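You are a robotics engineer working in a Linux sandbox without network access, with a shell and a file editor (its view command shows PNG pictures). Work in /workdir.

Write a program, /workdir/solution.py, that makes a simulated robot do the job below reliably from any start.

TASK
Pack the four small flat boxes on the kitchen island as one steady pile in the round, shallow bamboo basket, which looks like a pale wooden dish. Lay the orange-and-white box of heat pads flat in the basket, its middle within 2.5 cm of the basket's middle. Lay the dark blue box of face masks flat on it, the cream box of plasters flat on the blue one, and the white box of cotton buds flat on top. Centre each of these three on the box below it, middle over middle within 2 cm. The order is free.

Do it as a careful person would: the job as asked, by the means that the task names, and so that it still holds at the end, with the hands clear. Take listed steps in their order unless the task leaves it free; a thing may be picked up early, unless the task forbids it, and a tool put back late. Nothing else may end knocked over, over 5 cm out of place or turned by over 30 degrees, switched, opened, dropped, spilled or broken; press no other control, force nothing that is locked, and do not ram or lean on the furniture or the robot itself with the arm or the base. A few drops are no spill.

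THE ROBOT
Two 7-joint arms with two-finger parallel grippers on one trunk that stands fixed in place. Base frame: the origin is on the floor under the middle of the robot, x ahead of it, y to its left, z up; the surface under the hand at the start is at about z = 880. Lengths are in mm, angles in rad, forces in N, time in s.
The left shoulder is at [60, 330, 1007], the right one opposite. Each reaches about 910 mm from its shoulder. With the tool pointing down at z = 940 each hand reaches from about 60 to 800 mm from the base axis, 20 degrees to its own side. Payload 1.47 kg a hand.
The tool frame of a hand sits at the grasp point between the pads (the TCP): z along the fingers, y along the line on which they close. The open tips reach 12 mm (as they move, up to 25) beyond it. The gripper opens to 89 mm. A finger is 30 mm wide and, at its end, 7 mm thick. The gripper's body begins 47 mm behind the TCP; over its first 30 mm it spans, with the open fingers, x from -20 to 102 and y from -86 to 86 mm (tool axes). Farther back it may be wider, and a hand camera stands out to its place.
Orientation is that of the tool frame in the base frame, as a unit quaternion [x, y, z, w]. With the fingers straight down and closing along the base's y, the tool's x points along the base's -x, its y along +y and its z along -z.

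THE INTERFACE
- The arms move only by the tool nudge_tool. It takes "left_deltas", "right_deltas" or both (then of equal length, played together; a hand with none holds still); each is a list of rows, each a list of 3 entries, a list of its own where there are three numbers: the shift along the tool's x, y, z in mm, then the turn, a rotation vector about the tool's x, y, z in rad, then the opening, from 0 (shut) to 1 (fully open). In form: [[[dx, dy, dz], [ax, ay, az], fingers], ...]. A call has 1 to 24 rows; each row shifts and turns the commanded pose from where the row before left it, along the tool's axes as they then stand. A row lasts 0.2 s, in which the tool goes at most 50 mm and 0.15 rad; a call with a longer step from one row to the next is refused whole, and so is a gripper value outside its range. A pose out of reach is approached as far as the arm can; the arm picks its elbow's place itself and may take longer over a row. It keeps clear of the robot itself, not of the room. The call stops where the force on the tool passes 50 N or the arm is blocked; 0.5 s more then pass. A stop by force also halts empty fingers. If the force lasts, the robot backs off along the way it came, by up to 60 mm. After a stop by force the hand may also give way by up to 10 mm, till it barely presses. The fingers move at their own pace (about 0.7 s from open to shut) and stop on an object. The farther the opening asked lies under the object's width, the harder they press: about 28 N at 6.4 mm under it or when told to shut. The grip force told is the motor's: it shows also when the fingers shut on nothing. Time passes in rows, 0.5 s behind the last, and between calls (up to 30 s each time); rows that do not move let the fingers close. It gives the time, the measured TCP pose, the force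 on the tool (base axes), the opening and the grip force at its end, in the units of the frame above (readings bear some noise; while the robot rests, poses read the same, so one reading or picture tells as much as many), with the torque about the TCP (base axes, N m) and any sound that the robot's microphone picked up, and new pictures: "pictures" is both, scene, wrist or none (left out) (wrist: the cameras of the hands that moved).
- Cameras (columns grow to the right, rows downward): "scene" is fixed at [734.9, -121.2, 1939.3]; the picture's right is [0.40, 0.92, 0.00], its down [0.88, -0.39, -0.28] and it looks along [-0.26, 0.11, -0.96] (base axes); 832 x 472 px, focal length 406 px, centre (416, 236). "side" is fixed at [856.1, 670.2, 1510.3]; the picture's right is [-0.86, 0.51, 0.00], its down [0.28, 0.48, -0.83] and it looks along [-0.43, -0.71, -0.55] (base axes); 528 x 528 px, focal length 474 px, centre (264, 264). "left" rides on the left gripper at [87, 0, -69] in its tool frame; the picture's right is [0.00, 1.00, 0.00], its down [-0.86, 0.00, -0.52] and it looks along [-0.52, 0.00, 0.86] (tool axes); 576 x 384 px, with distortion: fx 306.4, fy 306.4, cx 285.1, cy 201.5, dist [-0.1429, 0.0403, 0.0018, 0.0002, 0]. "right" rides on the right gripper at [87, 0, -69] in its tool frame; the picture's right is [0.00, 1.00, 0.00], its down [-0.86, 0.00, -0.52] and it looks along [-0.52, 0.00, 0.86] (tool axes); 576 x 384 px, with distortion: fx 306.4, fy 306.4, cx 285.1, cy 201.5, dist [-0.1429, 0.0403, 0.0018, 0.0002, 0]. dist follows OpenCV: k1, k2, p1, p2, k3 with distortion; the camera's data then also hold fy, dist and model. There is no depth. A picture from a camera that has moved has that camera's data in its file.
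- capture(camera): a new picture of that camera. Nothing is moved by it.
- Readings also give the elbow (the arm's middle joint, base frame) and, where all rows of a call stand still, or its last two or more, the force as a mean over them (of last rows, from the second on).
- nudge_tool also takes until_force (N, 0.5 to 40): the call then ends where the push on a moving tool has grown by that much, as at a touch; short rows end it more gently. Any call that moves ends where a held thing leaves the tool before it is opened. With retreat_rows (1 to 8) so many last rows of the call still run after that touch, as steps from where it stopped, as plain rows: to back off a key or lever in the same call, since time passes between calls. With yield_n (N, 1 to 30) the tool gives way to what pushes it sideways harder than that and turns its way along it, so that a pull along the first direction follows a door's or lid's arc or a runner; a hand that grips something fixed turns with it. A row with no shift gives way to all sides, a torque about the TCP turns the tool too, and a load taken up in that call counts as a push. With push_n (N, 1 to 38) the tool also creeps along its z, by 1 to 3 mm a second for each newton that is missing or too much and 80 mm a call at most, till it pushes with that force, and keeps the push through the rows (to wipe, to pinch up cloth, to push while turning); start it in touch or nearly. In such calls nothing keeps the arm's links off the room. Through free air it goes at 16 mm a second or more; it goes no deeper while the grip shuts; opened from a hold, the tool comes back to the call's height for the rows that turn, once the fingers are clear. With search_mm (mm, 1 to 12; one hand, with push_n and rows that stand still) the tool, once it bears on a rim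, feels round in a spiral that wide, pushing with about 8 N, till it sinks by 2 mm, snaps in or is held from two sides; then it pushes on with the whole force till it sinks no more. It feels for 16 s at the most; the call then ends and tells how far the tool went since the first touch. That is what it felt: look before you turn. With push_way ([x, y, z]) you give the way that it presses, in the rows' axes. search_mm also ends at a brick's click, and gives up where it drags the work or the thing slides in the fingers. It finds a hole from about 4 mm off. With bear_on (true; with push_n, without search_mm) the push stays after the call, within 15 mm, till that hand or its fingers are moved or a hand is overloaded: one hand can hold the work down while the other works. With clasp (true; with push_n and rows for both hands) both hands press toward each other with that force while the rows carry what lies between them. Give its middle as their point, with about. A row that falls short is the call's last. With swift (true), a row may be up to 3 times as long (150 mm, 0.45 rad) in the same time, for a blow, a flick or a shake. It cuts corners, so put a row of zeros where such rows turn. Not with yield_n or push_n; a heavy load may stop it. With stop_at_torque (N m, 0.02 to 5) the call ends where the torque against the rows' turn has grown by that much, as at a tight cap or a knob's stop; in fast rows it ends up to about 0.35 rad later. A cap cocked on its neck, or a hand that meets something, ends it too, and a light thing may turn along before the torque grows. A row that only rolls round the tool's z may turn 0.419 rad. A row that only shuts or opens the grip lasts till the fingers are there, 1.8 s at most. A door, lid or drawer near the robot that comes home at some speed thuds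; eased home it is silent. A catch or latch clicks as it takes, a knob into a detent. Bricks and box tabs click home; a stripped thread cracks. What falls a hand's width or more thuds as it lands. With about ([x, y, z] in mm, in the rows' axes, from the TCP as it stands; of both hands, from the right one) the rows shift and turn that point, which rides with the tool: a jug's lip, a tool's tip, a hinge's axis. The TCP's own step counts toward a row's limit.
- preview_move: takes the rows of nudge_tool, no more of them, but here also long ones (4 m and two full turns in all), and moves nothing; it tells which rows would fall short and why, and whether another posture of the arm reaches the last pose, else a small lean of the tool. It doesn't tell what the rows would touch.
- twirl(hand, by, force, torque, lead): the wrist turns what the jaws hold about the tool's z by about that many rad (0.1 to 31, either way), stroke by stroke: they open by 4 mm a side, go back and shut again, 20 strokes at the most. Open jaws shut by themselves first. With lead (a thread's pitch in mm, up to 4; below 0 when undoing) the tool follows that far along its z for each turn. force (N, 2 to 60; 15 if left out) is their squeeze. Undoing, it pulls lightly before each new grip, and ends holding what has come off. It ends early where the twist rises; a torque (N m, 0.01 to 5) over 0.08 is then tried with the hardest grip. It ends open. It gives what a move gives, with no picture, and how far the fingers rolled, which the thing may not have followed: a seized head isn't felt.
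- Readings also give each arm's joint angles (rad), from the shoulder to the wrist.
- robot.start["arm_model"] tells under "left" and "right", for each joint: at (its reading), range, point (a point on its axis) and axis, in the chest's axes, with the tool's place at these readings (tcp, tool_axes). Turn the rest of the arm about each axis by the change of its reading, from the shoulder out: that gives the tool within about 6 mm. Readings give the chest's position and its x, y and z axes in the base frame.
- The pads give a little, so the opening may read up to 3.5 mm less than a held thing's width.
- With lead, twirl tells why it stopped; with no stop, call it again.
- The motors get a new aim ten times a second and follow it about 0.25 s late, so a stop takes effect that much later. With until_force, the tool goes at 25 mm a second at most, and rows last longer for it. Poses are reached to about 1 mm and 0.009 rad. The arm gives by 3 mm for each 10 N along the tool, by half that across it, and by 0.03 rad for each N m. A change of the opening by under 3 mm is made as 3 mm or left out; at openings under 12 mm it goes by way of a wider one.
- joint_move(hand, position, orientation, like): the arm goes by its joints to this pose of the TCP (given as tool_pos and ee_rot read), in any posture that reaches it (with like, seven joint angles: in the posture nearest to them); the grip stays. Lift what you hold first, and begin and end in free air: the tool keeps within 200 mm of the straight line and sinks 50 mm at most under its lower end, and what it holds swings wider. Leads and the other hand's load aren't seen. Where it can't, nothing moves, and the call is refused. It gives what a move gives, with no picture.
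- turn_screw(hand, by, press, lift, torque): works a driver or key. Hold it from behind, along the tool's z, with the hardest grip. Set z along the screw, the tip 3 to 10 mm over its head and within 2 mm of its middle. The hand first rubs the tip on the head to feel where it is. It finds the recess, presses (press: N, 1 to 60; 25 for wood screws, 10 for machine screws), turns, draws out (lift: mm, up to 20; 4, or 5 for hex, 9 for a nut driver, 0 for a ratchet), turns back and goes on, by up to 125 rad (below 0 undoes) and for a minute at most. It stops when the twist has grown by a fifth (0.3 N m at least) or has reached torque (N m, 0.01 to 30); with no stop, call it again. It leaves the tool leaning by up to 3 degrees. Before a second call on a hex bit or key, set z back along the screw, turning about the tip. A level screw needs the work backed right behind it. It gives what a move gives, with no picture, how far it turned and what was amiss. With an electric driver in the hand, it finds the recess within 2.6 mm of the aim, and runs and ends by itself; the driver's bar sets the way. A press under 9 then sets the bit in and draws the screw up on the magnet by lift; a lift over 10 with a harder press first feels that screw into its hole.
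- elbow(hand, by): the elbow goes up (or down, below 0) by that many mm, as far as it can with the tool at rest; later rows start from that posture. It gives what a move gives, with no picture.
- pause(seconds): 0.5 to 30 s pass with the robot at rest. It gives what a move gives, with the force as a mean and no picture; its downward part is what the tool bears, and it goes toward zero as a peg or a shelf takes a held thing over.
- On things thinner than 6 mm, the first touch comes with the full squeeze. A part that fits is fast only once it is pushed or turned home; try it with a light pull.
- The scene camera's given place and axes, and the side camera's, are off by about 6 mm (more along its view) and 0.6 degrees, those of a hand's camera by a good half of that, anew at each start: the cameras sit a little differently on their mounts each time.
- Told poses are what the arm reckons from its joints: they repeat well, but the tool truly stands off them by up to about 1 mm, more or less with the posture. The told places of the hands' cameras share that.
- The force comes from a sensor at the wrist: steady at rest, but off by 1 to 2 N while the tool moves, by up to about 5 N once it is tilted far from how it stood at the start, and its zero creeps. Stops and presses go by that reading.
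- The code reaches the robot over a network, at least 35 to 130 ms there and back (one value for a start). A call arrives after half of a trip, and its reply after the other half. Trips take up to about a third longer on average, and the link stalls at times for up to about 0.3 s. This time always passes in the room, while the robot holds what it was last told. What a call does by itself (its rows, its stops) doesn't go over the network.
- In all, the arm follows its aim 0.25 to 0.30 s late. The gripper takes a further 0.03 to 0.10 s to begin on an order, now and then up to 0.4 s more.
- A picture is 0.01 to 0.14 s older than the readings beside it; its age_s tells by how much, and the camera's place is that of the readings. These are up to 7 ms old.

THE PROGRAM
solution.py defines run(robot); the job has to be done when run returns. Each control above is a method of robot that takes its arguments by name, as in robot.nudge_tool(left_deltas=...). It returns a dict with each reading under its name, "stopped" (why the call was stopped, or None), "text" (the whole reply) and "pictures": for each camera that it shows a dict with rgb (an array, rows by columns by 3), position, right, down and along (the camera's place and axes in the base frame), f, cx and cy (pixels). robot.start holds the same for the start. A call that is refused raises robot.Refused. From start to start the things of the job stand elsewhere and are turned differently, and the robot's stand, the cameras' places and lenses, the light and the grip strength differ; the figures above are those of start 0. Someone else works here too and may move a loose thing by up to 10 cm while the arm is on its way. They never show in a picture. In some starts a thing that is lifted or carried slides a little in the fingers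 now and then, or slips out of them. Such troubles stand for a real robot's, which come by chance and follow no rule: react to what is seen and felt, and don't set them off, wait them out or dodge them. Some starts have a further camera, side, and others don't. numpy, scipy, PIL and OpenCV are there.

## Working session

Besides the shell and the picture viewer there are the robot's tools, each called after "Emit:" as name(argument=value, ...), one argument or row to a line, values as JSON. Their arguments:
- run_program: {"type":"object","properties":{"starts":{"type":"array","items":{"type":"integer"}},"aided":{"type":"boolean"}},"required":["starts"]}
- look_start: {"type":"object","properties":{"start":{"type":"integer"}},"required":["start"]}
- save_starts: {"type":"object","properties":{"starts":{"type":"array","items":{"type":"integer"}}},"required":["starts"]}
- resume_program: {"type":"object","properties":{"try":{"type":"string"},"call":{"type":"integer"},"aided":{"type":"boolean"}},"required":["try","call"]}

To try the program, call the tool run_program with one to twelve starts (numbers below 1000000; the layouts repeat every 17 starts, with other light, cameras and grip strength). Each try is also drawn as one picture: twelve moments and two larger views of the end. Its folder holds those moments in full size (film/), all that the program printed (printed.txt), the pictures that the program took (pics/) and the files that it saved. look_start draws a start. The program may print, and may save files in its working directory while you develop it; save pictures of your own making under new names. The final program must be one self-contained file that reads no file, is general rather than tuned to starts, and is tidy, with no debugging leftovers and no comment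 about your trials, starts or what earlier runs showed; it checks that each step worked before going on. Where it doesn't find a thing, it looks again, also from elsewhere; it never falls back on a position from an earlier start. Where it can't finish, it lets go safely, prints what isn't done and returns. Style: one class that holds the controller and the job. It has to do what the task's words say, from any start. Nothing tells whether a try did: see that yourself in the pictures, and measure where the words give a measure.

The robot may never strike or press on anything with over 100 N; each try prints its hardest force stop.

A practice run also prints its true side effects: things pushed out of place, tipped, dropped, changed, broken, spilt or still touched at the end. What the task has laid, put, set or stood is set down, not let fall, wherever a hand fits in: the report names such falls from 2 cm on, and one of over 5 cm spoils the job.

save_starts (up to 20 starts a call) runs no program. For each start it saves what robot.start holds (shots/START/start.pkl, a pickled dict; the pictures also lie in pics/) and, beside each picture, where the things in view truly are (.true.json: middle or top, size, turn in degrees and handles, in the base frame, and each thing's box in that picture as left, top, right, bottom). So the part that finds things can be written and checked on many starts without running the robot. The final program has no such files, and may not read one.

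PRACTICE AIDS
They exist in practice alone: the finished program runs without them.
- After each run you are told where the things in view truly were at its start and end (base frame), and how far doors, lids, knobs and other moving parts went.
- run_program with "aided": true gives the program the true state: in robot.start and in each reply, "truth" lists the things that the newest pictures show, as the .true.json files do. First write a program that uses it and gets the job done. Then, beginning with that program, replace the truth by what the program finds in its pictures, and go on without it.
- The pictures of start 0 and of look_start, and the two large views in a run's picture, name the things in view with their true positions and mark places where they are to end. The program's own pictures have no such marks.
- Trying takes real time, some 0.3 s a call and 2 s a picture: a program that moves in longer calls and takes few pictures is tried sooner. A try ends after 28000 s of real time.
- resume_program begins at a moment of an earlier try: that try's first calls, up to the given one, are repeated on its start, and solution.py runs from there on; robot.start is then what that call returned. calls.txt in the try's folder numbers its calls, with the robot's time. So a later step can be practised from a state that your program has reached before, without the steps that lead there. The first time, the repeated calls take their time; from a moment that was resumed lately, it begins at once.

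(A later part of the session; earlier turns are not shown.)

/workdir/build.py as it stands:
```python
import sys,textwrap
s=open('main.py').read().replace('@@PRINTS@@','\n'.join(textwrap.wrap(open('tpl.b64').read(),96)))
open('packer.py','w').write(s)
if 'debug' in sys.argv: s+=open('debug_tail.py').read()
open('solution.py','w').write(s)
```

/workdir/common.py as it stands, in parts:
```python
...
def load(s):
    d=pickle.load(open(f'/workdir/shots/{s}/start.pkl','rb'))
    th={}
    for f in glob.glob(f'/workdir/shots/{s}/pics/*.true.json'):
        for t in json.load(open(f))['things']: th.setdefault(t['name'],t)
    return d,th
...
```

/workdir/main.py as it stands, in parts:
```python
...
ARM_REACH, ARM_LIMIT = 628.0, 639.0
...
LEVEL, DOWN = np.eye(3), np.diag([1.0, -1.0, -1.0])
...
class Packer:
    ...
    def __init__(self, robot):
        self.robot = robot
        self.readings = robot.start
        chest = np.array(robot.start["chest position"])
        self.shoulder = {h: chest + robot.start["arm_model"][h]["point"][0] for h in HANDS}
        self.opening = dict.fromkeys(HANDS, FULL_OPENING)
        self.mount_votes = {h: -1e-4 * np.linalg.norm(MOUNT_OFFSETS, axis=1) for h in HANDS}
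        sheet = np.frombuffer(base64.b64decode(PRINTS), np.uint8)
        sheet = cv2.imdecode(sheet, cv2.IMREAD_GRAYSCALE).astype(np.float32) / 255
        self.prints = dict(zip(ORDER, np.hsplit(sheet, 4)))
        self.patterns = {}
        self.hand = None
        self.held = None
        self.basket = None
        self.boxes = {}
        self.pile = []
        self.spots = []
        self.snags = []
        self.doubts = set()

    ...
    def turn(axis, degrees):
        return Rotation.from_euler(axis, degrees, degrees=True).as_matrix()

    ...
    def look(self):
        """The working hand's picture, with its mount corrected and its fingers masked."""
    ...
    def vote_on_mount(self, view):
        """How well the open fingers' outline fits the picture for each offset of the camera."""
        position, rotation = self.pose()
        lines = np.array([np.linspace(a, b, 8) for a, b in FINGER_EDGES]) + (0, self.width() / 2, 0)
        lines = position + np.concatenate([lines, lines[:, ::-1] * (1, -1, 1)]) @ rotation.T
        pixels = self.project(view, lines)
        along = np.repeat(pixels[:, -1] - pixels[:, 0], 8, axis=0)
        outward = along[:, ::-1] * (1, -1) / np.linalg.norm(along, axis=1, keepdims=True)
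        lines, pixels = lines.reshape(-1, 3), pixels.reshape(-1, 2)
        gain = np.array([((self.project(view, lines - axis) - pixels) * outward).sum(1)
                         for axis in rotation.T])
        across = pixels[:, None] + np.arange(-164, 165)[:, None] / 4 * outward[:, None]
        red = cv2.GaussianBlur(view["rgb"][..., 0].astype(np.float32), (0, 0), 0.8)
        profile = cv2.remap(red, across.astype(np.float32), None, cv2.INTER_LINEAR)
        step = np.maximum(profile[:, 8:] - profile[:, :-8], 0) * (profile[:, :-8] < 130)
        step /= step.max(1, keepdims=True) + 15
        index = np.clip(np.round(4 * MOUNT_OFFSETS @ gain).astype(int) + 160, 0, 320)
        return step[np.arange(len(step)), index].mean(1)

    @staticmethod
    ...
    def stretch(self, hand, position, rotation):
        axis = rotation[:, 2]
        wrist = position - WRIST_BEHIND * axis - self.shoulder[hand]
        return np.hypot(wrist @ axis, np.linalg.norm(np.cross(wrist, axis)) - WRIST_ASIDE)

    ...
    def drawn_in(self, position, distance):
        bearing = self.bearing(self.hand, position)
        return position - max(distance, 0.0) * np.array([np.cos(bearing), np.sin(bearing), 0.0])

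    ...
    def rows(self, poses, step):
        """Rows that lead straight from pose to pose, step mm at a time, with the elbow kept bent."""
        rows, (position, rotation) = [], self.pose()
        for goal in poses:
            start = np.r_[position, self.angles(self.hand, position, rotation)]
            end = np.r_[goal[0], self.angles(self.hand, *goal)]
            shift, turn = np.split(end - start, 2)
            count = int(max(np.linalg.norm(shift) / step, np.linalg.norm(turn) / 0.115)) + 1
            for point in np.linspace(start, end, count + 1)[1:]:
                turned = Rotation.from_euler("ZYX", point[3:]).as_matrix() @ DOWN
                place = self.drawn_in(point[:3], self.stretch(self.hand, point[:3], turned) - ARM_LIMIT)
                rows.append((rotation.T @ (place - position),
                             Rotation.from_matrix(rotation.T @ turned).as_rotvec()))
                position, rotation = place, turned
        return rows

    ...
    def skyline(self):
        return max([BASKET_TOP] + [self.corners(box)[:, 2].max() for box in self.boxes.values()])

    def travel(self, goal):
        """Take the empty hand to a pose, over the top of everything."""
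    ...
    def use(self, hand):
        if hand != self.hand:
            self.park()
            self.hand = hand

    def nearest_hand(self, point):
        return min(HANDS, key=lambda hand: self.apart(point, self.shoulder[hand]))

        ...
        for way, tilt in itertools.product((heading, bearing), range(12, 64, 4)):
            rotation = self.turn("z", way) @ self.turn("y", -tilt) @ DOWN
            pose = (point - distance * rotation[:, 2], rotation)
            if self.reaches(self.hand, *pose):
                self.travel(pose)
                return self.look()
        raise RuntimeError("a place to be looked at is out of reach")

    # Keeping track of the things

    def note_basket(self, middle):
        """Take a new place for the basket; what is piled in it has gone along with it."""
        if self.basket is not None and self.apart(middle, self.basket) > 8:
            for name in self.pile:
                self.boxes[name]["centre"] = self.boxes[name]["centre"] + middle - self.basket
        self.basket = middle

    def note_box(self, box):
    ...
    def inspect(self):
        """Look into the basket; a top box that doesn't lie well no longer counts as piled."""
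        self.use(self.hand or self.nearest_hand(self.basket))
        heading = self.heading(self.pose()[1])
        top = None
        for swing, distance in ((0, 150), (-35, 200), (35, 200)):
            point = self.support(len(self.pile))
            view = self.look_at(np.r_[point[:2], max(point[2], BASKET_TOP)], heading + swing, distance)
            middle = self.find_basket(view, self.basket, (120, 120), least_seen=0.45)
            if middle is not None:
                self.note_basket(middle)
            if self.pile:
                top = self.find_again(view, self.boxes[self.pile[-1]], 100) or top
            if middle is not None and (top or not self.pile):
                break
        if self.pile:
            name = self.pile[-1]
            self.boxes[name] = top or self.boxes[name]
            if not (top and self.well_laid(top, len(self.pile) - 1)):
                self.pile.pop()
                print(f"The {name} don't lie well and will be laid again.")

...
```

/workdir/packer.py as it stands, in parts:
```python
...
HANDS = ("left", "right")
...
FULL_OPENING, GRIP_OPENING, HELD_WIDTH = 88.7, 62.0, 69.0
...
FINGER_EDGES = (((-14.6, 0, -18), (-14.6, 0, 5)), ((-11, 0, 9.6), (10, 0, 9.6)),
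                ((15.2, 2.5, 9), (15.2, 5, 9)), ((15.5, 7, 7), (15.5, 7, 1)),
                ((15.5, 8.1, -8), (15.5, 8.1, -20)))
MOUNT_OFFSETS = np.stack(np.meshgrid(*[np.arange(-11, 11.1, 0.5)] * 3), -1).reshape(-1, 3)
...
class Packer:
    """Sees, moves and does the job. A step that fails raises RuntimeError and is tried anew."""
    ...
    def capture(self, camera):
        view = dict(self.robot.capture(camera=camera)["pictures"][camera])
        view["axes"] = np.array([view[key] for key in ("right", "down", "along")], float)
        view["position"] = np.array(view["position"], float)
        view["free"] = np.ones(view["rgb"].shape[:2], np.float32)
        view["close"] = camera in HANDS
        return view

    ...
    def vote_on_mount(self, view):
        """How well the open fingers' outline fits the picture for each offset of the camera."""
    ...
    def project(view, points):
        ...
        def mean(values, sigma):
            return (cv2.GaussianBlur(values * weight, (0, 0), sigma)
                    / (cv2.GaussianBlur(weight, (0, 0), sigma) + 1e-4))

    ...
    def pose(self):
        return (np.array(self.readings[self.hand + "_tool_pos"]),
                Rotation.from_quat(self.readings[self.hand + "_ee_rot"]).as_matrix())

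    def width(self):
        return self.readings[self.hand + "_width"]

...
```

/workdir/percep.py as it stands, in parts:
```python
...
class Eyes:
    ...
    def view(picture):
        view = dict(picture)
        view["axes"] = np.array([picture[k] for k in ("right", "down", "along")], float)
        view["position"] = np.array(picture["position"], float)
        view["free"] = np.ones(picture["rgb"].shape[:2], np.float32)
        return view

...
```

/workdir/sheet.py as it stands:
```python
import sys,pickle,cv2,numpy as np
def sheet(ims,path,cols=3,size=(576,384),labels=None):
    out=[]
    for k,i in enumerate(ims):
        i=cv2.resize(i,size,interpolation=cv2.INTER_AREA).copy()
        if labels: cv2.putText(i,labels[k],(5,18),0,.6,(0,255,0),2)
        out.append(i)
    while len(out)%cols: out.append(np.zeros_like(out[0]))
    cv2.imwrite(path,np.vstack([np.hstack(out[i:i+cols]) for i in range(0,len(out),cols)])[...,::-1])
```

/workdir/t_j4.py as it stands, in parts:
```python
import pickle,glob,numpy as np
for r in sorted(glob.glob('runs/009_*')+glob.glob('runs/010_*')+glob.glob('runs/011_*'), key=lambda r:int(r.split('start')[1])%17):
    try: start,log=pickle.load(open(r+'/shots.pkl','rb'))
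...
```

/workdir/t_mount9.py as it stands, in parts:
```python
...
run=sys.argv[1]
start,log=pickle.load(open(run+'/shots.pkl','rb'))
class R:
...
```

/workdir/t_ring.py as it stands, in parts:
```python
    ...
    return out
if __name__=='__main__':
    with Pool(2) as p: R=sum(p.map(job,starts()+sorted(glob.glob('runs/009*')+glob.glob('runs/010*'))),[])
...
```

View /workdir/viz/show.png

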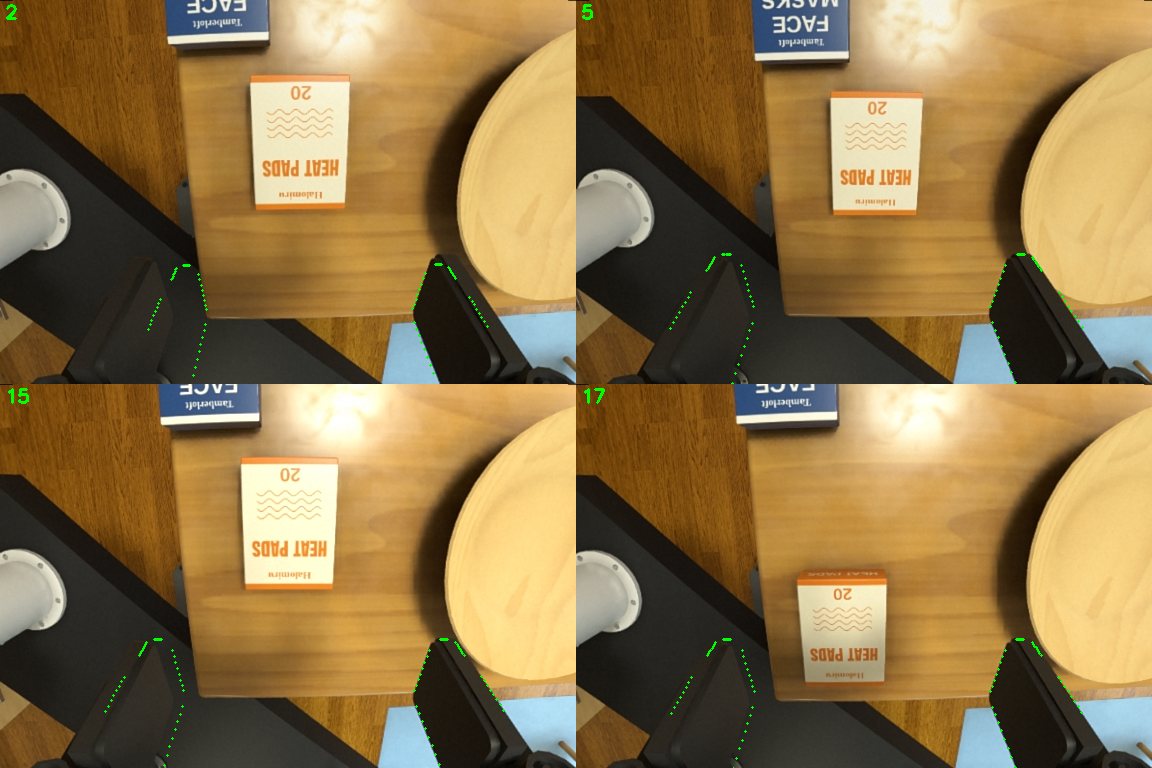

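```bash
cd /workdir && cat > t_mstat.py <<'E'
import sys,pickle,glob,numpy as np,cv2
import packer as pk
from packer import *
from multiprocessing import Pool
def votes2(self, view):
        position, rotation = self.pose()
        lines = np.array([np.linspace(a, b, 8) for a, b in FINGER_EDGES]) + (0, self.width() / 2, 0)
        lines = position + np.concatenate([lines, lines[:, ::-1] * (1, -1, 1)]) @ rotation.T
        pixels = self.project(view, lines)
        along = np.repeat(pixels[:, -1] - pixels[:, 0], 8, axis=0)
        outward = along[:, ::-1] * (1, -1) / np.linalg.norm(along, axis=1, keepdims=True)
        lines, pixels = lines.reshape(-1, 3), pixels.reshape(-1, 2)
        gain = np.array([((self.project(view, lines - axis) - pixels) * outward).sum(1)
                         for axis in rotation.T])
        across = pixels[:, None] + np.arange(-164, 165)[:, None] / 4 * outward[:, None]
        red = cv2.GaussianBlur(view["rgb"][..., 0].astype(np.float32), (0, 0), 0.8)
        profile = cv2.remap(red, across.astype(np.float32), None, cv2.INTER_LINEAR)
        step = np.maximum(profile[:, 8:] - profile[:, :-8], 0) * (profile[:, :-8] < 130)
        step /= step.max(1, keepdims=True) + 15
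        index = np.clip(np.round(4 * MOUNT_OFFSETS @ gain).astype(int) + 160, 0, 320)
        return step[np.arange(len(step)), index].reshape(len(index),2,-1).mean(2)
class R: pass
def one(run):
    try: start,log=pickle.load(open(run+'/shots.pkl','rb'))
    except Exception: return []
    r=R(); r.start=start; P=Packer(r); out=[]; allv={h:[] for h in HANDS}
    for i,(k,res,rd,held,p) in enumerate(log[:30]):
        cam=list(res['pictures'])[0]
        if cam not in HANDS: continue
        P.hand=cam; P.readings=rd; r.capture=lambda camera,res=res:res
        if P.width()>FULL_OPENING-2:
            v=votes2(P,P.capture(cam)); allv[cam].append((i,v,P.pose()[0]))
    for h in HANDS:
        if not allv[h]: continue
        tot=sum(v.min(1)**2 for _,v,_ in allv[h]); best=MOUNT_OFFSETS[tot.argmax()]
        for n,(i,v,pos) in enumerate(allv[h]):
            a=v.mean(1).argmax(); b=v.min(1).argmax(); 
            out.append((run,h,n,i,v[a].mean(),v[a].min(),np.linalg.norm(MOUNT_OFFSETS[a]-best),v[b].min(),np.linalg.norm(MOUNT_OFFSETS[b]-best),best,pos))
    return out
if __name__=='__main__':
    runs=sorted(glob.glob('runs/009_*')+glob.glob('runs/01[01567]_*'))
    with Pool(8) as p: res=sum(p.map(one,runs),[])
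    pickle.dump(res,open('mstat.pkl','wb'))
    a=np.array([r[4:9] for r in res]); print(len(a))
    for lo,hi in ((0,.1),(.1,.2),(.2,.3),(.3,.4),(.4,.5),(.5,.6),(.6,1)):
        m=(a[:,1]>=lo)&(a[:,1]<hi)
        if m.any(): print('weaker finger',lo,hi,m.sum(),'err med %.1f max %.1f'%(np.median(a[m,2]),a[m,2].max()))
    for r in res:
        if r[2]==0 and (r[5]<0.35 or r[6]>2): print(r[0],r[1],'pic',r[3],'mean %.2f weak %.2f err %.1f | min-rule %.2f err %.1f'%r[4:9],r[9],r[10])
    b=np.array([r[9] for r in res if r[2]==0]); print(b.mean(0),b.std(0),np.abs(b).max(0))
E
nproc; time python3 t_mstat.py
```

```text
2
570
weaker finger 0 0.1 93 err med 1.5 max 14.0
weaker finger 0.1 0.2 113 err med 1.1 max 22.7
weaker finger 0.2 0.3 87 err med 0.9 max 9.0
weaker finger 0.3 0.4 59 err med 0.7 max 10.4
weaker finger 0.4 0.5 75 err med 0.5 max 2.1
weaker finger 0.5 0.6 80 err med 0.5 max 1.2
weaker finger 0.6 1 63 err med 0.5 max 1.0
runs/009_start1 left pic 2 mean 0.38 weak 0.10 err 0.9 | min-rule 0.17 err 15.2 [-1.   1.  -3.5] [ 269.8   88.5 1054.6]
runs/009_start10 left pic 2 mean 0.44 weak 0.10 err 1.0 | min-rule 0.18 err 0.9 [-0.5 -1.5 -3.5] [ 410.2  172.6 1054. ]
runs/009_start12 left pic 2 mean 0.45 weak 0.17 err 0.0 | min-rule 0.19 err 2.5 [1.5 2.5 0.5] [ 274.3   23.1 1054.4]
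runs/009_start13 left pic 2 mean 0.40 weak 0.22 err 0.0 | min-rule 0.23 err 0.5 [ 1.   3.5 -6.5] [ 288.1   -9.8 1054.9]
runs/009_start3 left pic 2 mean 0.32 weak 0.02 err 0.7 | min-rule 0.13 err 13.7 [1. 3. 1.] [ 283.9   99.7 1054. ]
runs/009_start4 left pic 2 mean 0.43 weak 0.12 err 11.1 | min-rule 0.21 err 11.2 [ 7.5  7.  -8.5] [ 311.5   56.6 1055.4]
runs/009_start4 right pic 1 mean 0.50 weak 0.20 err 1.1 | min-rule 0.29 err 1.4 [ 1.  -2.  -7.5] [ 503.9 -118.9 1074.9]
runs/009_start5 left pic 1 mean 0.50 weak 0.27 err 0.5 | min-rule 0.38 err 0.5 [-1.5  3.5 -1. ] [ 521.9   19.1 1074.8]
runs/009_start6 left pic 2 mean 0.38 weak 0.06 err 7.5 | min-rule 0.10 err 17.2 [-2.   5.   7.5] [ 331.6  120.2 1052.8]
runs/009_start7 left pic 2 mean 0.33 weak 0.07 err 7.2 | min-rule 0.11 err 1.7 [ 1.  -5.5 -5. ] [ 317.2   40.7 1054.9]
runs/009_start8 right pic 14 mean 0.39 weak 0.19 err 1.2 | min-rule 0.31 err 1.1 [-0.5  2.   8.5] [ 624.3 -296.  1055. ]
runs/009_start9 left pic 2 mean 0.26 weak 0.03 err 4.7 | min-rule 0.16 err 15.3 [-8.  -1.5  7. ] [ 381.9  118.9 1054.7]
runs/010_start14 left pic 2 mean 0.40 weak 0.12 err 1.6 | min-rule 0.20 err 0.5 [-2.5  2.  -2.5] [ 230.4   55.2 1053.3]
runs/010_start16 left pic 2 mean 0.42 weak 0.12 err 1.5 | min-rule 0.19 err 0.7 [-3.   0.5  3. ] [ 244.8   65.8 1054. ]
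runs/010_start17 left pic 2 mean 0.37 weak 0.11 err 5.4 | min-rule 0.14 err 6.8 [ 3.5  2.5 -3.5] [ 394.9  217.2 1054.1]
runs/010_start18 left pic 2 mean 0.30 weak 0.18 err 10.1 | min-rule 0.18 err 10.1 [ 1.5 -6.5 -6. ] [ 257.5  104.4 1055.4]
runs/010_start18 right pic 1 mean 0.56 weak 0.32 err 0.7 | min-rule 0.45 err 0.5 [-1.5  2.  -2. ] [ 460.3  -41.7 1077.5]
runs/010_start20 left pic 2 mean 0.29 weak 0.11 err 1.1 | min-rule 0.19 err 7.1 [-3.5 -3.   5.5] [ 287.    92.  1053.5]
runs/010_start21 left pic 4 mean 0.44 weak 0.12 err 6.3 | min-rule 0.15 err 20.4 [  4.   2. -11.] [ 304.8   55.6 1054. ]
runs/010_start21 right pic 1 mean 0.49 weak 0.26 err 1.1 | min-rule 0.26 err 1.1 [ 0.5  3.  -0.5] [ 494.9 -116.7 1074.8]
runs/010_start23 left pic 2 mean 0.42 weak 0.09 err 0.7 | min-rule 0.13 err 3.6 [-1.   3.5  3.5] [ 323.8  145.  1053.6]
runs/010_start24 left pic 2 mean 0.52 weak 0.25 err 0.5 | min-rule 0.26 err 0.0 [ 4.  -1.  -3.5] [ 314.    50.4 1055.6]
runs/010_start24 right pic 1 mean 0.57 weak 0.34 err 0.5 | min-rule 0.35 err 0.7 [-3.5  2.  -0.5] [ 505.2  -91.  1074.2]
runs/010_start26 left pic 2 mean 0.35 weak 0.02 err 0.0 | min-rule 0.19 err 16.4 [-0.5  0.   4.5] [ 382.5  118.5 1053.7]
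runs/011_start16 left pic 2 mean 0.43 weak 0.15 err 0.0 | min-rule 0.20 err 1.5 [-3.5  0.   2. ] [ 244.5   65.8 1054.9]
runs/011_start21 left pic 2 mean 0.44 weak 0.11 err 6.9 | min-rule 0.18 err 17.5 [  4.   2. -11.] [ 303.7   55.  1053.8]
runs/011_start21 right pic 1 mean 0.50 weak 0.25 err 0.5 | min-rule 0.25 err 0.5 [0.5 3.  0.5] [ 495.5 -117.1 1074.4]
runs/011_start29 left pic 2 mean 0.42 weak 0.14 err 0.7 | min-rule 0.18 err 1.0 [-5.  1.  1.] [ 262.1   15.  1053.7]
runs/011_start30 left pic 2 mean 0.41 weak 0.10 err 1.1 | min-rule 0.15 err 7.2 [ 1. -3. -1.] [ 282.8    3.2 1052.7]
runs/015_start31 left pic 2 mean 0.39 weak 0.15 err 1.0 | min-rule 0.17 err 4.2 [-2.   1.5 -2. ] [ 237.5   62.5 1054.5]
runs/015_start33 left pic 2 mean 0.52 weak 0.30 err 0.5 | min-rule 0.30 err 0.5 [ 3.   0.5 -2.5] [ 222.6   65.1 1052.8]
runs/015_start34 left pic 2 mean 0.42 weak 0.02 err 0.7 | min-rule 0.15 err 10.6 [-1.5 -0.5 -0.5] [ 395.6  205.2 1054.9]
runs/015_start35 left pic 2 mean 0.38 weak 0.11 err 8.8 | min-rule 0.15 err 8.6 [ 1.  -3.  -2.5] [ 258.5   93.9 1053.8]
runs/015_start35 right pic 1 mean 0.53 weak 0.29 err 0.9 | min-rule 0.31 err 0.7 [0.  1.5 1.5] [ 455.   -50.6 1074.8]
runs/015_start36 left pic 1 mean 0.44 weak 0.28 err 0.9 | min-rule 0.37 err 1.1 [-2.5 -4.   8. ] [ 5.3280e+02 -1.0000e+00  1.0763e+03]
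runs/015_start37 left pic 2 mean 0.24 weak 0.07 err 7.0 | min-rule 0.10 err 4.1 [5.5 3.  8.5] [ 274.1  106.4 1053.8]
runs/015_start38 left pic 2 mean 0.31 weak 0.10 err 7.5 | min-rule 0.15 err 8.1 [6.5 4.  2. ] [ 308.9   51.3 1055.5]
runs/015_start38 right pic 1 mean 0.51 weak 0.31 err 0.7 | min-rule 0.34 err 0.5 [-2.   0.5 -2.5] [ 501.9 -122.3 1075.6]
runs/015_start39 left pic 1 mean 0.52 weak 0.30 err 0.7 | min-rule 0.40 err 4.5 [-0.5  1.5 -2. ] [ 511.8   24.6 1074.3]
runs/015_start40 left pic 2 mean 0.40 weak 0.11 err 1.5 | min-rule 0.14 err 4.1 [ 4.5 -1.  -9. ] [ 323.7  131.5 1053.4]
runs/015_start40 right pic 1 mean 0.50 weak 0.30 err 0.7 | min-rule 0.37 err 0.0 [-3.   5.5  3.5] [ 516.   -69.9 1076.6]
runs/015_start45 left pic 1 mean 0.57 weak 0.45 err 2.1 | min-rule 0.45 err 2.7 [ 0.5 -0.5 -5.5] [ 539.    29.4 1073.8]
runs/015_start46 left pic 2 mean 0.43 weak 0.15 err 0.7 | min-rule 0.24 err 7.5 [ 0.5  0.5 -4. ] [ 266.9   30.  1054.9]
runs/016_start1 left pic 2 mean 0.39 weak 0.10 err 0.9 | min-rule 0.17 err 16.9 [-1.5  1.  -3.5] [ 270.3   89.3 1054.5]
runs/016_start3 left pic 2 mean 0.32 weak 0.03 err 1.5 | min-rule 0.14 err 14.2 [1.5 3.  1. ] [ 283.9   99.6 1053.6]
runs/016_start4 left pic 2 mean 0.47 weak 0.19 err 12.5 | min-rule 0.23 err 13.8 [ 8.5  6.5 -9.5] [ 311.1   57.1 1055.5]
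runs/016_start4 right pic 1 mean 0.51 weak 0.26 err 0.9 | min-rule 0.27 err 0.9 [ 1.  -1.5 -7.5] [ 504.6 -118.5 1075.4]
runs/016_start5 left pic 1 mean 0.49 weak 0.29 err 0.5 | min-rule 0.37 err 3.0 [-1.   3.5 -0.5] [ 521.8   19.4 1074.6]
runs/016_start6 left pic 2 mean 0.38 weak 0.05 err 7.6 | min-rule 0.10 err 13.5 [1.5 2.  5.5] [ 331.3  121.  1053.1]
runs/016_start7 left pic 2 mean 0.33 weak 0.05 err 0.5 | min-rule 0.12 err 7.3 [-3. -3.  0.] [ 317.4   41.  1054.8]
runs/016_start8 right pic 14 mean 0.41 weak 0.20 err 10.0 | min-rule 0.31 err 11.5 [-1.5  2.  -2. ] [ 624.4 -296.8 1055.1]
runs/017_start10 left pic 2 mean 0.45 weak 0.13 err 0.5 | min-rule 0.22 err 10.6 [ 0.  -1.  -3.5] [ 410.6  173.2 1053.9]
runs/017_start11 left pic 1 mean 0.49 weak 0.33 err 1.1 | min-rule 0.41 err 1.1 [-1.   4.  -0.5] [ 540.8   34.4 1074.7]
runs/017_start11 right pic 22 mean 0.41 weak 0.12 err 0.5 | min-rule 0.24 err 7.5 [ 0.  -0.5 -1. ] [ 497.   -29.3 1151.3]
runs/017_start12 left pic 2 mean 0.46 weak 0.17 err 0.5 | min-rule 0.19 err 2.1 [1.  2.5 1. ] [ 274.3   23.3 1055. ]
runs/017_start13 left pic 2 mean 0.38 weak 0.24 err 0.0 | min-rule 0.24 err 0.0 [ 1.   3.5 -6.5] [ 287.2   -9.4 1052.5]
runs/017_start14 left pic 2 mean 0.43 weak 0.18 err 7.9 | min-rule 0.21 err 8.7 [ 2.  -0.5 -9. ] [ 231.2   55.1 1052.7]
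runs/017_start6 left pic 2 mean 0.39 weak 0.05 err 9.5 | min-rule 0.11 err 17.6 [-2.5  5.   9. ] [ 332.4  120.1 1054.4]
runs/017_start8 right pic 14 mean 0.40 weak 0.17 err 1.5 | min-rule 0.31 err 1.4 [-1.   2.   9.5] [ 624.2 -296.5 1054.7]
runs/017_start9 left pic 2 mean 0.27 weak 0.14 err 22.7 | min-rule 0.17 err 22.5 [-8.5 -1.5  7.5] [ 381.4  118.4 1055. ]
[-0.4137931   0.56896552 -0.90517241] [3.01381579 2.35245337 4.58488606] [ 8.5  7.  11. ]
real	0m46.361s
user	1m15.570s
sys	0m13.550s
```

```bash
cd /workdir && python3 - <<'E'
s=open('main.py').read()
def rep(a,b):
    global s
    assert s.count(a)==1,(s.count(a),a)
    s=s.replace(a,b)
rep('''        """How well the open fingers' outline fits the picture for each offset of the camera."""''',
'''        """How well the open fingers' outline fits the picture for each offset of the camera.

        A picture in which either finger is faint against its background counts little.
        """''')
rep('''        return step[np.arange(len(step)), index].mean(1)
''','''        fingers = step[np.arange(len(step)), index].reshape(len(index), 2, -1).mean(2)
        votes = fingers.mean(1)
        return votes * fingers[votes.argmax()].min() ** 2
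''')
rep('''-1e-4 * np.linalg.norm(MOUNT_OFFSETS, axis=1) for h in HANDS}
''','''-4e-4 * np.linalg.norm(MOUNT_OFFSETS, axis=1) for h in HANDS}
        self.uncalibrated = list(HANDS)
''')
rep('''    # Keeping track of the things
''','''    def calibrate(self):
        """Let each hand camera see its fingers against the pale basket, once."""
        while self.uncalibrated:
            self.use(self.uncalibrated.pop())
            bearing = np.degrees(self.bearing(self.hand, self.basket))
            place = self.drawn_in(np.r_[self.basket[:2], self.skyline() + 45], -30)
            self.travel((place, self.turn("z", bearing) @ self.turn("y", -36) @ DOWN))
            self.look()

    # Keeping track of the things
''')
rep('''        return position - max(distance, 0.0) * np.array''','''        return position - distance * np.array''')
rep('''                place = self.drawn_in(point[:3], self.stretch(self.hand, point[:3], turned) - ARM_LIMIT)
''','''                excess = self.stretch(self.hand, point[:3], turned) - ARM_LIMIT
                place = self.drawn_in(point[:3], max(excess, 0.0))
''')
rep('''        self.use(self.hand or self.nearest_hand(self.basket))
        heading''','''        self.calibrate()
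        self.use(self.hand or self.nearest_hand(self.basket))
        heading''')
open('main.py','w').write(s)
E
python3 build.py debug
```

```text
(no output)
```

Emit:
run_program(
  starts=[9,4,21,6],
  aided=true,
)

```text
start 9: the program ran to its end; ended at 139 s after 83 calls; force stops 0; side effects: none; picture: runs/018_start9/film.png
truly, at the start (base frame, mm): heat pads box middle [409.0, 132.0, 894.0], turned 135.0 degrees; fruit basket top [557.0, -47.0, 885.0], turned -149.0 degrees; face masks box middle [457.0, 259.0, 894.0], turned 135.0 degrees; plasters box middle [686.0, -249.0, 894.0], turned 135.0 degrees; cotton buds box middle [785.0, -280.0, 894.0], turned 135.0 degrees; bamboo basket middle [557.0, -47.0, 904.0], turned -149.0 degrees; mandarin peel middle [565.0, 255.0, 884.0], turned 135.0 degrees; carrot top middle [619.0, 202.0, 894.0], turned 175.0 degrees; cabbage core middle [671.0, 149.0, 896.0], turned -145.0 degrees
truly, at the end (base frame, mm): heat pads box middle [560.0, -44.0, 899.0], turned 135.0 degrees; fruit basket top [557.0, -47.0, 885.0], turned -149.0 degrees; face masks box middle [561.0, -40.0, 927.0], turned 136.0 degrees; plasters box middle [562.0, -33.0, 955.0], turned 136.0 degrees; cotton buds box middle [563.0, -32.0, 983.0], turned 135.0 degrees; mandarin peel middle [565.0, 255.0, 884.0], turned 135.0 degrees
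truly, parts that move: utensil top drawer slides from 0 (shut) to 276 (open) mm: 0 at the start, 0 to 0 on the way, 0 at the end; utensil second drawer slides from 0 (shut) to 276 (open) mm: 0 at the start, 0 to 0 on the way, 0 at the end; seasoning top drawer slides from 0 (shut) to 276 (open) mm: 0 at the start, 0 to 0 on the way, 0 at the end; vacuum keeper lid turns from 0 (shut) to 100 (open) degrees: -0 at the start, -0 to -0 on the way, -0 at the end
Done: the four boxes are piled in the basket.

start 4: the program ran to its end; ended at 139 s after 83 calls; force stops 0; side effects: none; picture: runs/018_start4/film.png
truly, at the start (base frame, mm): heat pads box middle [341.0, 79.0, 894.0], turned 135.0 degrees; fruit basket top [538.0, -101.0, 885.0], turned -66.0 degrees; face masks box middle [441.0, 151.0, 894.0], turned 135.0 degrees; plasters box middle [793.0, -157.0, 894.0], turned 135.0 degrees; cotton buds box middle [677.0, -331.0, 894.0], turned 135.0 degrees; bamboo basket middle [538.0, -101.0, 904.0], turned -66.0 degrees; mandarin peel middle [565.0, 255.0, 884.0], turned 135.0 degrees; carrot top middle [619.0, 202.0, 894.0], turned 175.0 degrees; cabbage core middle [671.0, 149.0, 896.0], turned -145.0 degrees
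truly, at the end (base frame, mm): heat pads box middle [537.0, -100.0, 899.0], turned 135.0 degrees; fruit basket top [538.0, -101.0, 885.0], turned -66.0 degrees; face masks box middle [536.0, -99.0, 927.0], turned 135.0 degrees; plasters box middle [536.0, -97.0, 955.0], turned 135.0 degrees; cotton buds box middle [537.0, -94.0, 983.0], turned 135.0 degrees; mandarin peel middle [565.0, 255.0, 884.0], turned 135.0 degrees
truly, parts that move: utensil top drawer slides from 0 (shut) to 276 (open) mm: 0 at the start, 0 to 0 on the way, 0 at the end; utensil second drawer slides from 0 (shut) to 276 (open) mm: 0 at the start, 0 to 0 on the way, 0 at the end; seasoning top drawer slides from 0 (shut) to 276 (open) mm: 0 at the start, 0 to 0 on the way, 0 at the end
Done: the four boxes are piled in the basket.

start 21: the program ran to its end; ended at 146 s after 87 calls; force stops 0; side effects: none; picture: runs/018_start21/film.png
truly, at the start (base frame, mm): heat pads box middle [341.0, 79.0, 894.0], turned 135.0 degrees; fruit basket top [538.0, -101.0, 885.0], turned -66.0 degrees; face masks box middle [441.0, 151.0, 894.0], turned 135.0 degrees; plasters box middle [793.0, -157.0, 894.0], turned 135.0 degrees; cotton buds box middle [677.0, -331.0, 894.0], turned 135.0 degrees; bamboo basket middle [538.0, -101.0, 904.0], turned -66.0 degrees; mandarin peel middle [565.0, 255.0, 884.0], turned 135.0 degrees; carrot top middle [619.0, 202.0, 894.0], turned 175.0 degrees; cabbage core middle [671.0, 149.0, 896.0], turned -145.0 degrees; utensil top drawer middle [481.0, 0.0, 748.0], slid to 0.0 (shut 0.0, open 276.0)
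truly, at the end (base frame, mm): heat pads box middle [539.0, -99.0, 899.0], turned 136.0 degrees; fruit basket top [538.0, -101.0, 885.0], turned -66.0 degrees; face masks box middle [541.0, -97.0, 927.0], turned 136.0 degrees; plasters box middle [543.0, -96.0, 955.0], turned 136.0 degrees; cotton buds box middle [544.0, -93.0, 983.0], turned 136.0 degrees; mandarin peel middle [565.0, 255.0, 884.0], turned 135.0 degrees
truly, parts that move: utensil top drawer slides from 0 (shut) to 276 (open) mm: 0 at the start, 0 to 0 on the way, 0 at the end; utensil second drawer slides from 0 (shut) to 276 (open) mm: 0 at the start, 0 to 0 on the way, 0 at the end; seasoning top drawer slides from 0 (shut) to 276 (open) mm: 0 at the start, 0 to 0 on the way, 0 at the end; vacuum keeper lid turns from 0 (shut) to 100 (open) degrees: -0 at the start, -0 to -0 on the way, -0 at the end; seasoning middle drawer slides from 0 (shut) to 276 (open) mm: 0 at the start, 0 to 0 on the way, 0 at the end
Done: the four boxes are piled in the basket.

start 6: the program ran to its end; ended at 186 s after 112 calls; force stops 0; side effects: none; picture: runs/018_start6/film.png
truly, at the start (base frame, mm): heat pads box middle [339.0, 153.0, 894.0], turned 135.0 degrees; fruit basket top [540.0, -53.0, 885.0], turned -135.0 degrees; face masks box middle [485.0, 199.0, 894.0], turned 135.0 degrees; plasters box middle [755.0, -236.0, 894.0], turned 135.0 degrees; cotton buds box middle [595.0, -245.0, 894.0], turned 135.0 degrees; bamboo basket middle [540.0, -53.0, 904.0], turned -135.0 degrees; mandarin peel middle [565.0, 255.0, 884.0], turned 135.0 degrees; carrot top middle [619.0, 202.0, 894.0], turned 175.0 degrees; cabbage core middle [671.0, 149.0, 896.0], turned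 -145.0 degrees; utensil top drawer middle [481.0, 0.0, 748.0], slid to 0.0 (shut 0.0, open 276.0); wooden pestle middle [742.0, 148.0, 891.0], turned 143.0 degrees
truly, at the end (base frame, mm): heat pads box middle [544.0, -53.0, 899.0], turned 136.0 degrees; fruit basket top [540.0, -53.0, 885.0], turned -135.0 degrees; face masks box middle [545.0, -53.0, 927.0], turned 136.0 degrees; plasters box middle [543.0, -51.0, 955.0], turned 136.0 degrees; cotton buds box middle [546.0, -49.0, 983.0], turned 135.0 degrees; mandarin peel middle [565.0, 255.0, 884.0], turned 135.0 degrees
truly, parts that move: utensil top drawer slides from 0 (shut) to 276 (open) mm: 0 at the start, 0 to 0 on the way, 0 at the end; vacuum keeper lid turns from 0 (shut) to 100 (open) degrees: -0 at the start, -0 to -0 on the way, -0 at the end; release valve button slides from 0 (shut) to 3 (open) mm: -0 at the start, -0 to -0 on the way, -0 at the end
Setback: the heat pads slipped out of the fingers.
Setback: the heat pads slipped out of the fingers.
Done: the four boxes are piled in the basket.
```

```bash
cd /workdir && cat > t_cal.py <<'E'
import sys,pickle,numpy as np,cv2
import packer as pk
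from sheet import sheet
ims=[];labs=[]
class R: pass
for run in sys.argv[1:]:
  start,log=pickle.load(open(run+'/shots.pkl','rb'))
  r=R(); r.start=start
  P=pk.Packer(r); n=0
  for i,(k,res,rd,held,p) in enumerate(log):
    cam=list(res['pictures'])[0]
    if cam not in pk.HANDS: continue
    P.hand=cam; P.readings=rd
    r.capture=lambda camera,res=res:res
    v=P.capture(cam)
    if P.width()>pk.FULL_OPENING-2:
        votes=P.vote_on_mount(v); P.mount_votes[cam]+=votes; n+=1
        if n<=2:
            print(run,i,cam,'single',pk.MOUNT_OFFSETS[votes.argmax()],round(votes.max(),2))
            pos,rot=P.pose()
            im=v['rgb'].copy()
            lines=np.array([np.linspace(a,b,8) for a,b in pk.FINGER_EDGES])+(0,P.width()/2,0)
            lines=pos+np.concatenate([lines,lines*(1,-1,1)])@rot.T
            v['position']+=rot@pk.MOUNT_OFFSETS[votes.argmax()]
            for q in P.project(v,lines).reshape(-1,2): cv2.circle(im,(int(round(q[0])),int(round(q[1]))),1,(0,255,0),-1)
            ims.append(im); labs.append(run[-8:]+cam)
  print('   final',{h:pk.MOUNT_OFFSETS[P.mount_votes[h].argmax()].tolist() for h in pk.HANDS})
sheet(ims[:4],'viz/show.png',labels=labs[:4],cols=2)
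E
python3 t_cal.py runs/018_start9 runs/018_start4 runs/018_start21 runs/018_start6; python3 events.py 018; grep -v "^ *plan" runs/018_start9/trace.txt | grep -E "find_box \(view, [a-z ]*, \[[0-9., -]*\], \((100|25|130)|look_past|set_down" | cut -c1-190; grep -B3 -A1 -n RAISED runs/018_start6/trace.txt | cut -c1-160
```

```text
runs/018_start9 1 right single [ 3.5  0.5 -6.5] 0.3
runs/018_start9 2 left single [-7. -3.  8.] 0.12
   final {'left': [-7.0, -3.0, 8.0], 'right': [3.0, 0.5, -6.0]}
runs/018_start4 1 right single [ 0.5 -2.  -8.5] 0.15
runs/018_start4 2 left single [ 1.   2.5 -1.5] 0.35
   final {'left': [1.0, 2.5, -1.5], 'right': [1.0, -1.5, -8.0]}
runs/018_start21 1 right single [0.5 3.5 0.5] 0.25
runs/018_start21 2 left single [ 0.   0.  -6.5] 0.31
   final {'left': [0.0, 0.0, -6.5], 'right': [0.5, 3.0, 0.0]}
runs/018_start6 1 right single [-2.  -1.5 -3. ] 0.27
runs/018_start6 2 left single [-4.   3.5  1. ] 0.11
   final {'left': [-4.0, 3.5, 0.5], 'right': [-2.0, -1.5, -3.0]}
018_start4 heat(-1.7,12.3,0) face(-1.3,7.7,0) plas(-7.2,16.3,19) cott(-2.2,11.7,0) left 9.7,13.4,8.6,8.8 | 
018_start6 heat(-1.3,10.9,1) face(-0.7,14.3,2) plas(-2.2,10.2,10) cott(-1.6,8.6,1) left 10.4,10.1,10.0,10.1 | ERR@21:'the heat pads slipped out of the fingers') ERR@35:'the heat pads slipped out of the fingers')
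018_start9 heat(-3.2,10.6,2) face(-4.1,11.9,2) plas(-2.0,10.9,1) cott(-6.6,15.2,21) left 9.1,8.6,9.5,7.9 | 
018_start21 heat(-0.2,8.4,0) face(-1.2,7.4,0) plas(-8.8,20.9,17) cott(-1.7,8.9,1) left 10.6,10.7,10.8,10.4 | MISS:heat@16
14 35.5 find_box (view, heat pads, [402.8, 140.8, 908.0], (130, 130), R(h0 l0)) -> <heat pads [407.5, 135.2, 894.0] h45 l0.0 s0.95> 
16 38.0 find_box (view, heat pads, [407.5, 135.2, 908.0], (25, 25), R(h0 l0)) -> <heat pads [408.6, 134.5, 894.0] h45 l0.0 s0.94> 
21 47.0 look_past_box () -> view <heat pads [-2.9, -1.0, 10.8] h0 l1.5 s0.00>
23 48.6 look_past_box () -> view <heat pads [-3.2, -0.8, 10.6] h0 l1.7 s0.00>
27 54.5 set_down ([557.5, -44.5, 885.0], R(h45 l0)) -> True 
29 56.2 find_box (view, heat pads, [558.0, -44.8, 912.1], (100, 100), R(h0 l0)) -> <heat pads [558.3, -40.6, 899.0] h46 l0.0 s0.95> 
31 59.6 find_box (view, face masks, [453.8, 262.5, 908.0], (130, 130), R(h0 l0)) -> <face masks [454.7, 262.1, 894.0] h45 l0.0 s0.96> 
33 61.7 find_box (view, face masks, [454.7, 262.1, 908.0], (25, 25), R(h0 l0)) -> <face masks [455.7, 261.2, 894.0] h45 l0.0 s0.95> 
38 71.5 look_past_box () -> view <face masks [-4.3, -1.2, 12.0] h-0 l2.3 s0.00>
40 73.4 look_past_box () -> view <face masks [-4.1, -1.1, 11.9] h-0 l2.2 s0.00>
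44 79.1 set_down ([558.3, -40.6, 913.0], R(h46 l0)) -> True 
46 80.8 find_box (view, face masks, [558.5, -41.0, 939.6], (100, 100), R(h0 l0)) -> <face masks [559.3, -36.8, 927.0] h46 l0.0 s0.92> 
49 88.6 find_box (view, plasters, [677.9, -240.4, 908.0], (130, 130), R(h0 l0)) -> <plasters [685.4, -250.2, 894.0] h45 l0.0 s0.93> 
51 91.2 find_box (view, plasters, [685.4, -250.2, 908.0], (25, 25), R(h0 l0)) -> <plasters [684.9, -250.6, 894.0] h45 l0.0 s0.97> 
56 100.2 look_past_box () -> view <plasters [-2.0, 0.3, 11.0] h0 l0.8 s0.00>
58 102.1 look_past_box () -> view <plasters [-2.0, 0.5, 10.9] h0 l0.9 s0.00>
62 107.8 set_down ([559.3, -36.8, 941.0], R(h46 l0)) -> True 
64 109.4 find_box (view, plasters, [559.6, -36.0, 968.4], (100, 100), R(h0 l0)) -> <plasters [561.4, -34.1, 955.0] h46 l0.0 s0.94> 
66 112.9 find_box (view, cotton buds, [784.4, -281.5, 908.0], (130, 130), R(h0 l0)) -> <cotton buds [784.7, -281.0, 894.0] h45 l0.0 s0.95> 
68 115.2 find_box (view, cotton buds, [784.7, -281.0, 908.0], (25, 25), R(h0 l0)) -> <cotton buds [784.4, -281.0, 894.0] h45 l0.0 s0.95> 
73 125.4 look_past_box () -> view <cotton buds [-6.5, 0.4, 15.1] h0 l20.6 s0.00>
75 127.4 look_past_box () -> view <cotton buds [-6.6, 0.5, 15.2] h0 l20.7 s0.00>
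79 133.2 set_down ([561.4, -34.1, 969.0], R(h46 l0)) -> True 
81 134.8 find_box (view, cotton buds, [560.8, -34.5, 994.9], (100, 100), R(h0 l0)) -> <cotton buds [562.3, -32.7, 983.0] h45 l0.0 s0.87> 
17-19 41.2 still_there (view, <heat pads [336.0, 152.9, 894.0] h45 l0.0 s0.97>) -> True 
18-19 41.2 reach_round (<heat pads [336.0, 153.3, 894.0] h45 l0.0 s0.97>, R(h45 l0), R(h0 l0)) -> True 
19-20 42.3 pick (heat pads) -> None 
20:21 44.5 see_support (R(h45 l0)) RAISED RuntimeError('the heat pads slipped out of the fingers')
21:21 44.5 lay_on_pile () RAISED RuntimeError('the heat pads slipped out of the fingers')
22-24 48.9 find_basket (view, [560.0, 0.0, 908.0], (440, 520)) -> [552.5, -62.5, 924.0] 
--
38-33 67.6 still_there (view, <heat pads [376.7, 113.1, 894.0] h45 l0.0 s0.97>) -> True 
39-33 67.6 reach_round (<heat pads [377.0, 113.2, 894.0] h45 l0.0 s0.97>, R(h45 l0), R(h0 l0)) -> True 
40-34 68.9 pick (heat pads) -> None 
41:35 70.9 see_support (R(h45 l0)) RAISED RuntimeError('the heat pads slipped out of the fingers')
42:35 70.9 lay_on_pile () RAISED RuntimeError('the heat pads slipped out of the fingers')
43-38 75.3 find_basket (view, [560.0, 0.0, 908.0], (440, 520)) -> [552.5, -62.5, 924.0] 
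```

View /workdir/viz/show.png

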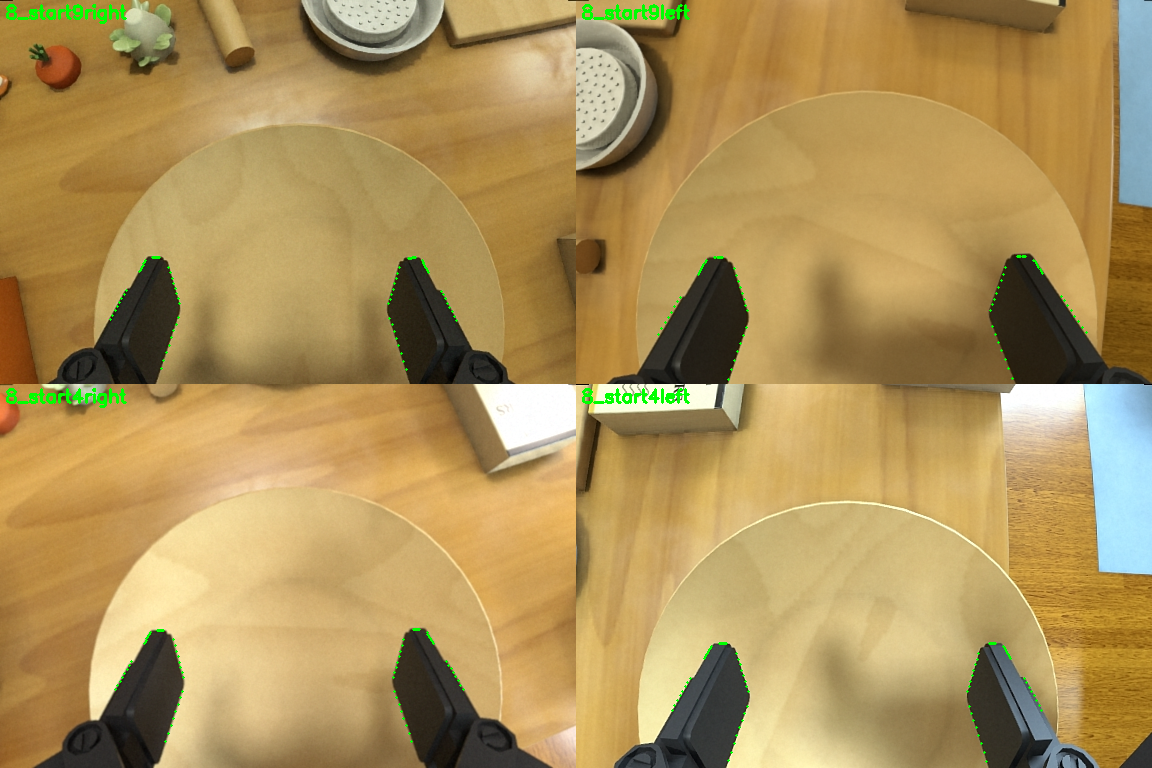

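```bash
cd /workdir && for r in 009_start6 015_start32 018_start6 017_start6; do echo == $r; grep -E "pick \(heat|RAISED|reach_round \(<heat" runs/$r/trace.txt | cut -c1-150; done; cat runs/018_start6/calls.txt | sed -n 18,24p; ls runs/018_start6 runs/018_start6/film
```

```text
== 009_start6
12 29.1 reach_round (<heat pads [338.5, 154.1, 894.0] h45 l0.0 s0.97>, R(h45 l0), R(h0 l0)) -> False 
19 37.2 reach_round (<heat pads [395.7, 118.8, 894.0] h44 l0.0 s0.96>, R(h44 l0), R(h0 l0)) -> True 
20 38.6 pick (heat pads) -> None 
21 40.3 lay_on_pile () RAISED RuntimeError('the heat pads slipped out of the fingers')
33 63.2 reach_round (<heat pads [398.4, 114.8, 894.0] h43 l0.0 s0.97>, R(h43 l0), R(h0 l0)) -> True 
34 64.5 pick (heat pads) -> None 
94 154.3 lay_on_pile () RAISED RuntimeError("what the cotton buds are to lie on isn't as it was")
== 015_start32
14 28.5 reach_round (<heat pads [369.7, 173.8, 894.0] h45 l0.0 s0.96>, R(h45 l0), R(h0 l0)) -> True 
15 30.3 pick (heat pads) -> None 
16 32.1 see_support (R(h45 l0)) RAISED RuntimeError('the heat pads slipped out of the fingers')
16 32.1 lay_on_pile () RAISED RuntimeError('the heat pads slipped out of the fingers')
27 49.7 reach_round (<heat pads [373.4, 170.9, 894.0] h45 l0.0 s0.96>, R(h45 l0), R(h0 l0)) -> True 
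28 51.6 pick (heat pads) -> None 
== 018_start6
19 41.2 reach_round (<heat pads [336.0, 153.3, 894.0] h45 l0.0 s0.97>, R(h45 l0), R(h0 l0)) -> True 
20 42.3 pick (heat pads) -> None 
21 44.5 see_support (R(h45 l0)) RAISED RuntimeError('the heat pads slipped out of the fingers')
21 44.5 lay_on_pile () RAISED RuntimeError('the heat pads slipped out of the fingers')
33 67.6 reach_round (<heat pads [377.0, 113.2, 894.0] h45 l0.0 s0.97>, R(h45 l0), R(h0 l0)) -> True 
34 68.9 pick (heat pads) -> None 
35 70.9 see_support (R(h45 l0)) RAISED RuntimeError('the heat pads slipped out of the fingers')
35 70.9 lay_on_pile () RAISED RuntimeError('the heat pads slipped out of the fingers')
47 94.0 reach_round (<heat pads [397.6, 95.3, 894.0] h45 l0.0 s0.97>, R(h45 l0), R(h0 l0)) -> True 
48 95.4 pick (heat pads) -> None 
== 017_start6
15 33.0 reach_round (<heat pads [337.6, 153.8, 894.0] h45 l0.0 s0.97>, R(h45 l0), R(h0 l0)) -> True 
16 34.2 pick (heat pads) -> None 
34 61.5 see_support (R(h45 l0)) RAISED RuntimeError('the face masks slipped out of the fingers')
34 61.5 lay_on_pile () RAISED RuntimeError('the face masks slipped out of the fingers')
18 41.2 s nudge_tool
19 41.2 s capture
20 42.3 s nudge_tool
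21 44.5 s nudge_tool
22 45.5 s nudge_tool
23 48.9 s nudge_tool
24 49.0 s capture
runs/018_start6:
calls.txt
film
film.png
pics
printed.txt
shots.pkl
solution.py
trace.txt

runs/018_start6/film:
00_0s.png
01_14s.png
02_29s.png
03_49s.png
04_62s.png
05_75s.png
06_88s.png
07_105s.png
08_124s.png
09_150s.png
10_169s.png
11_186s.png
```

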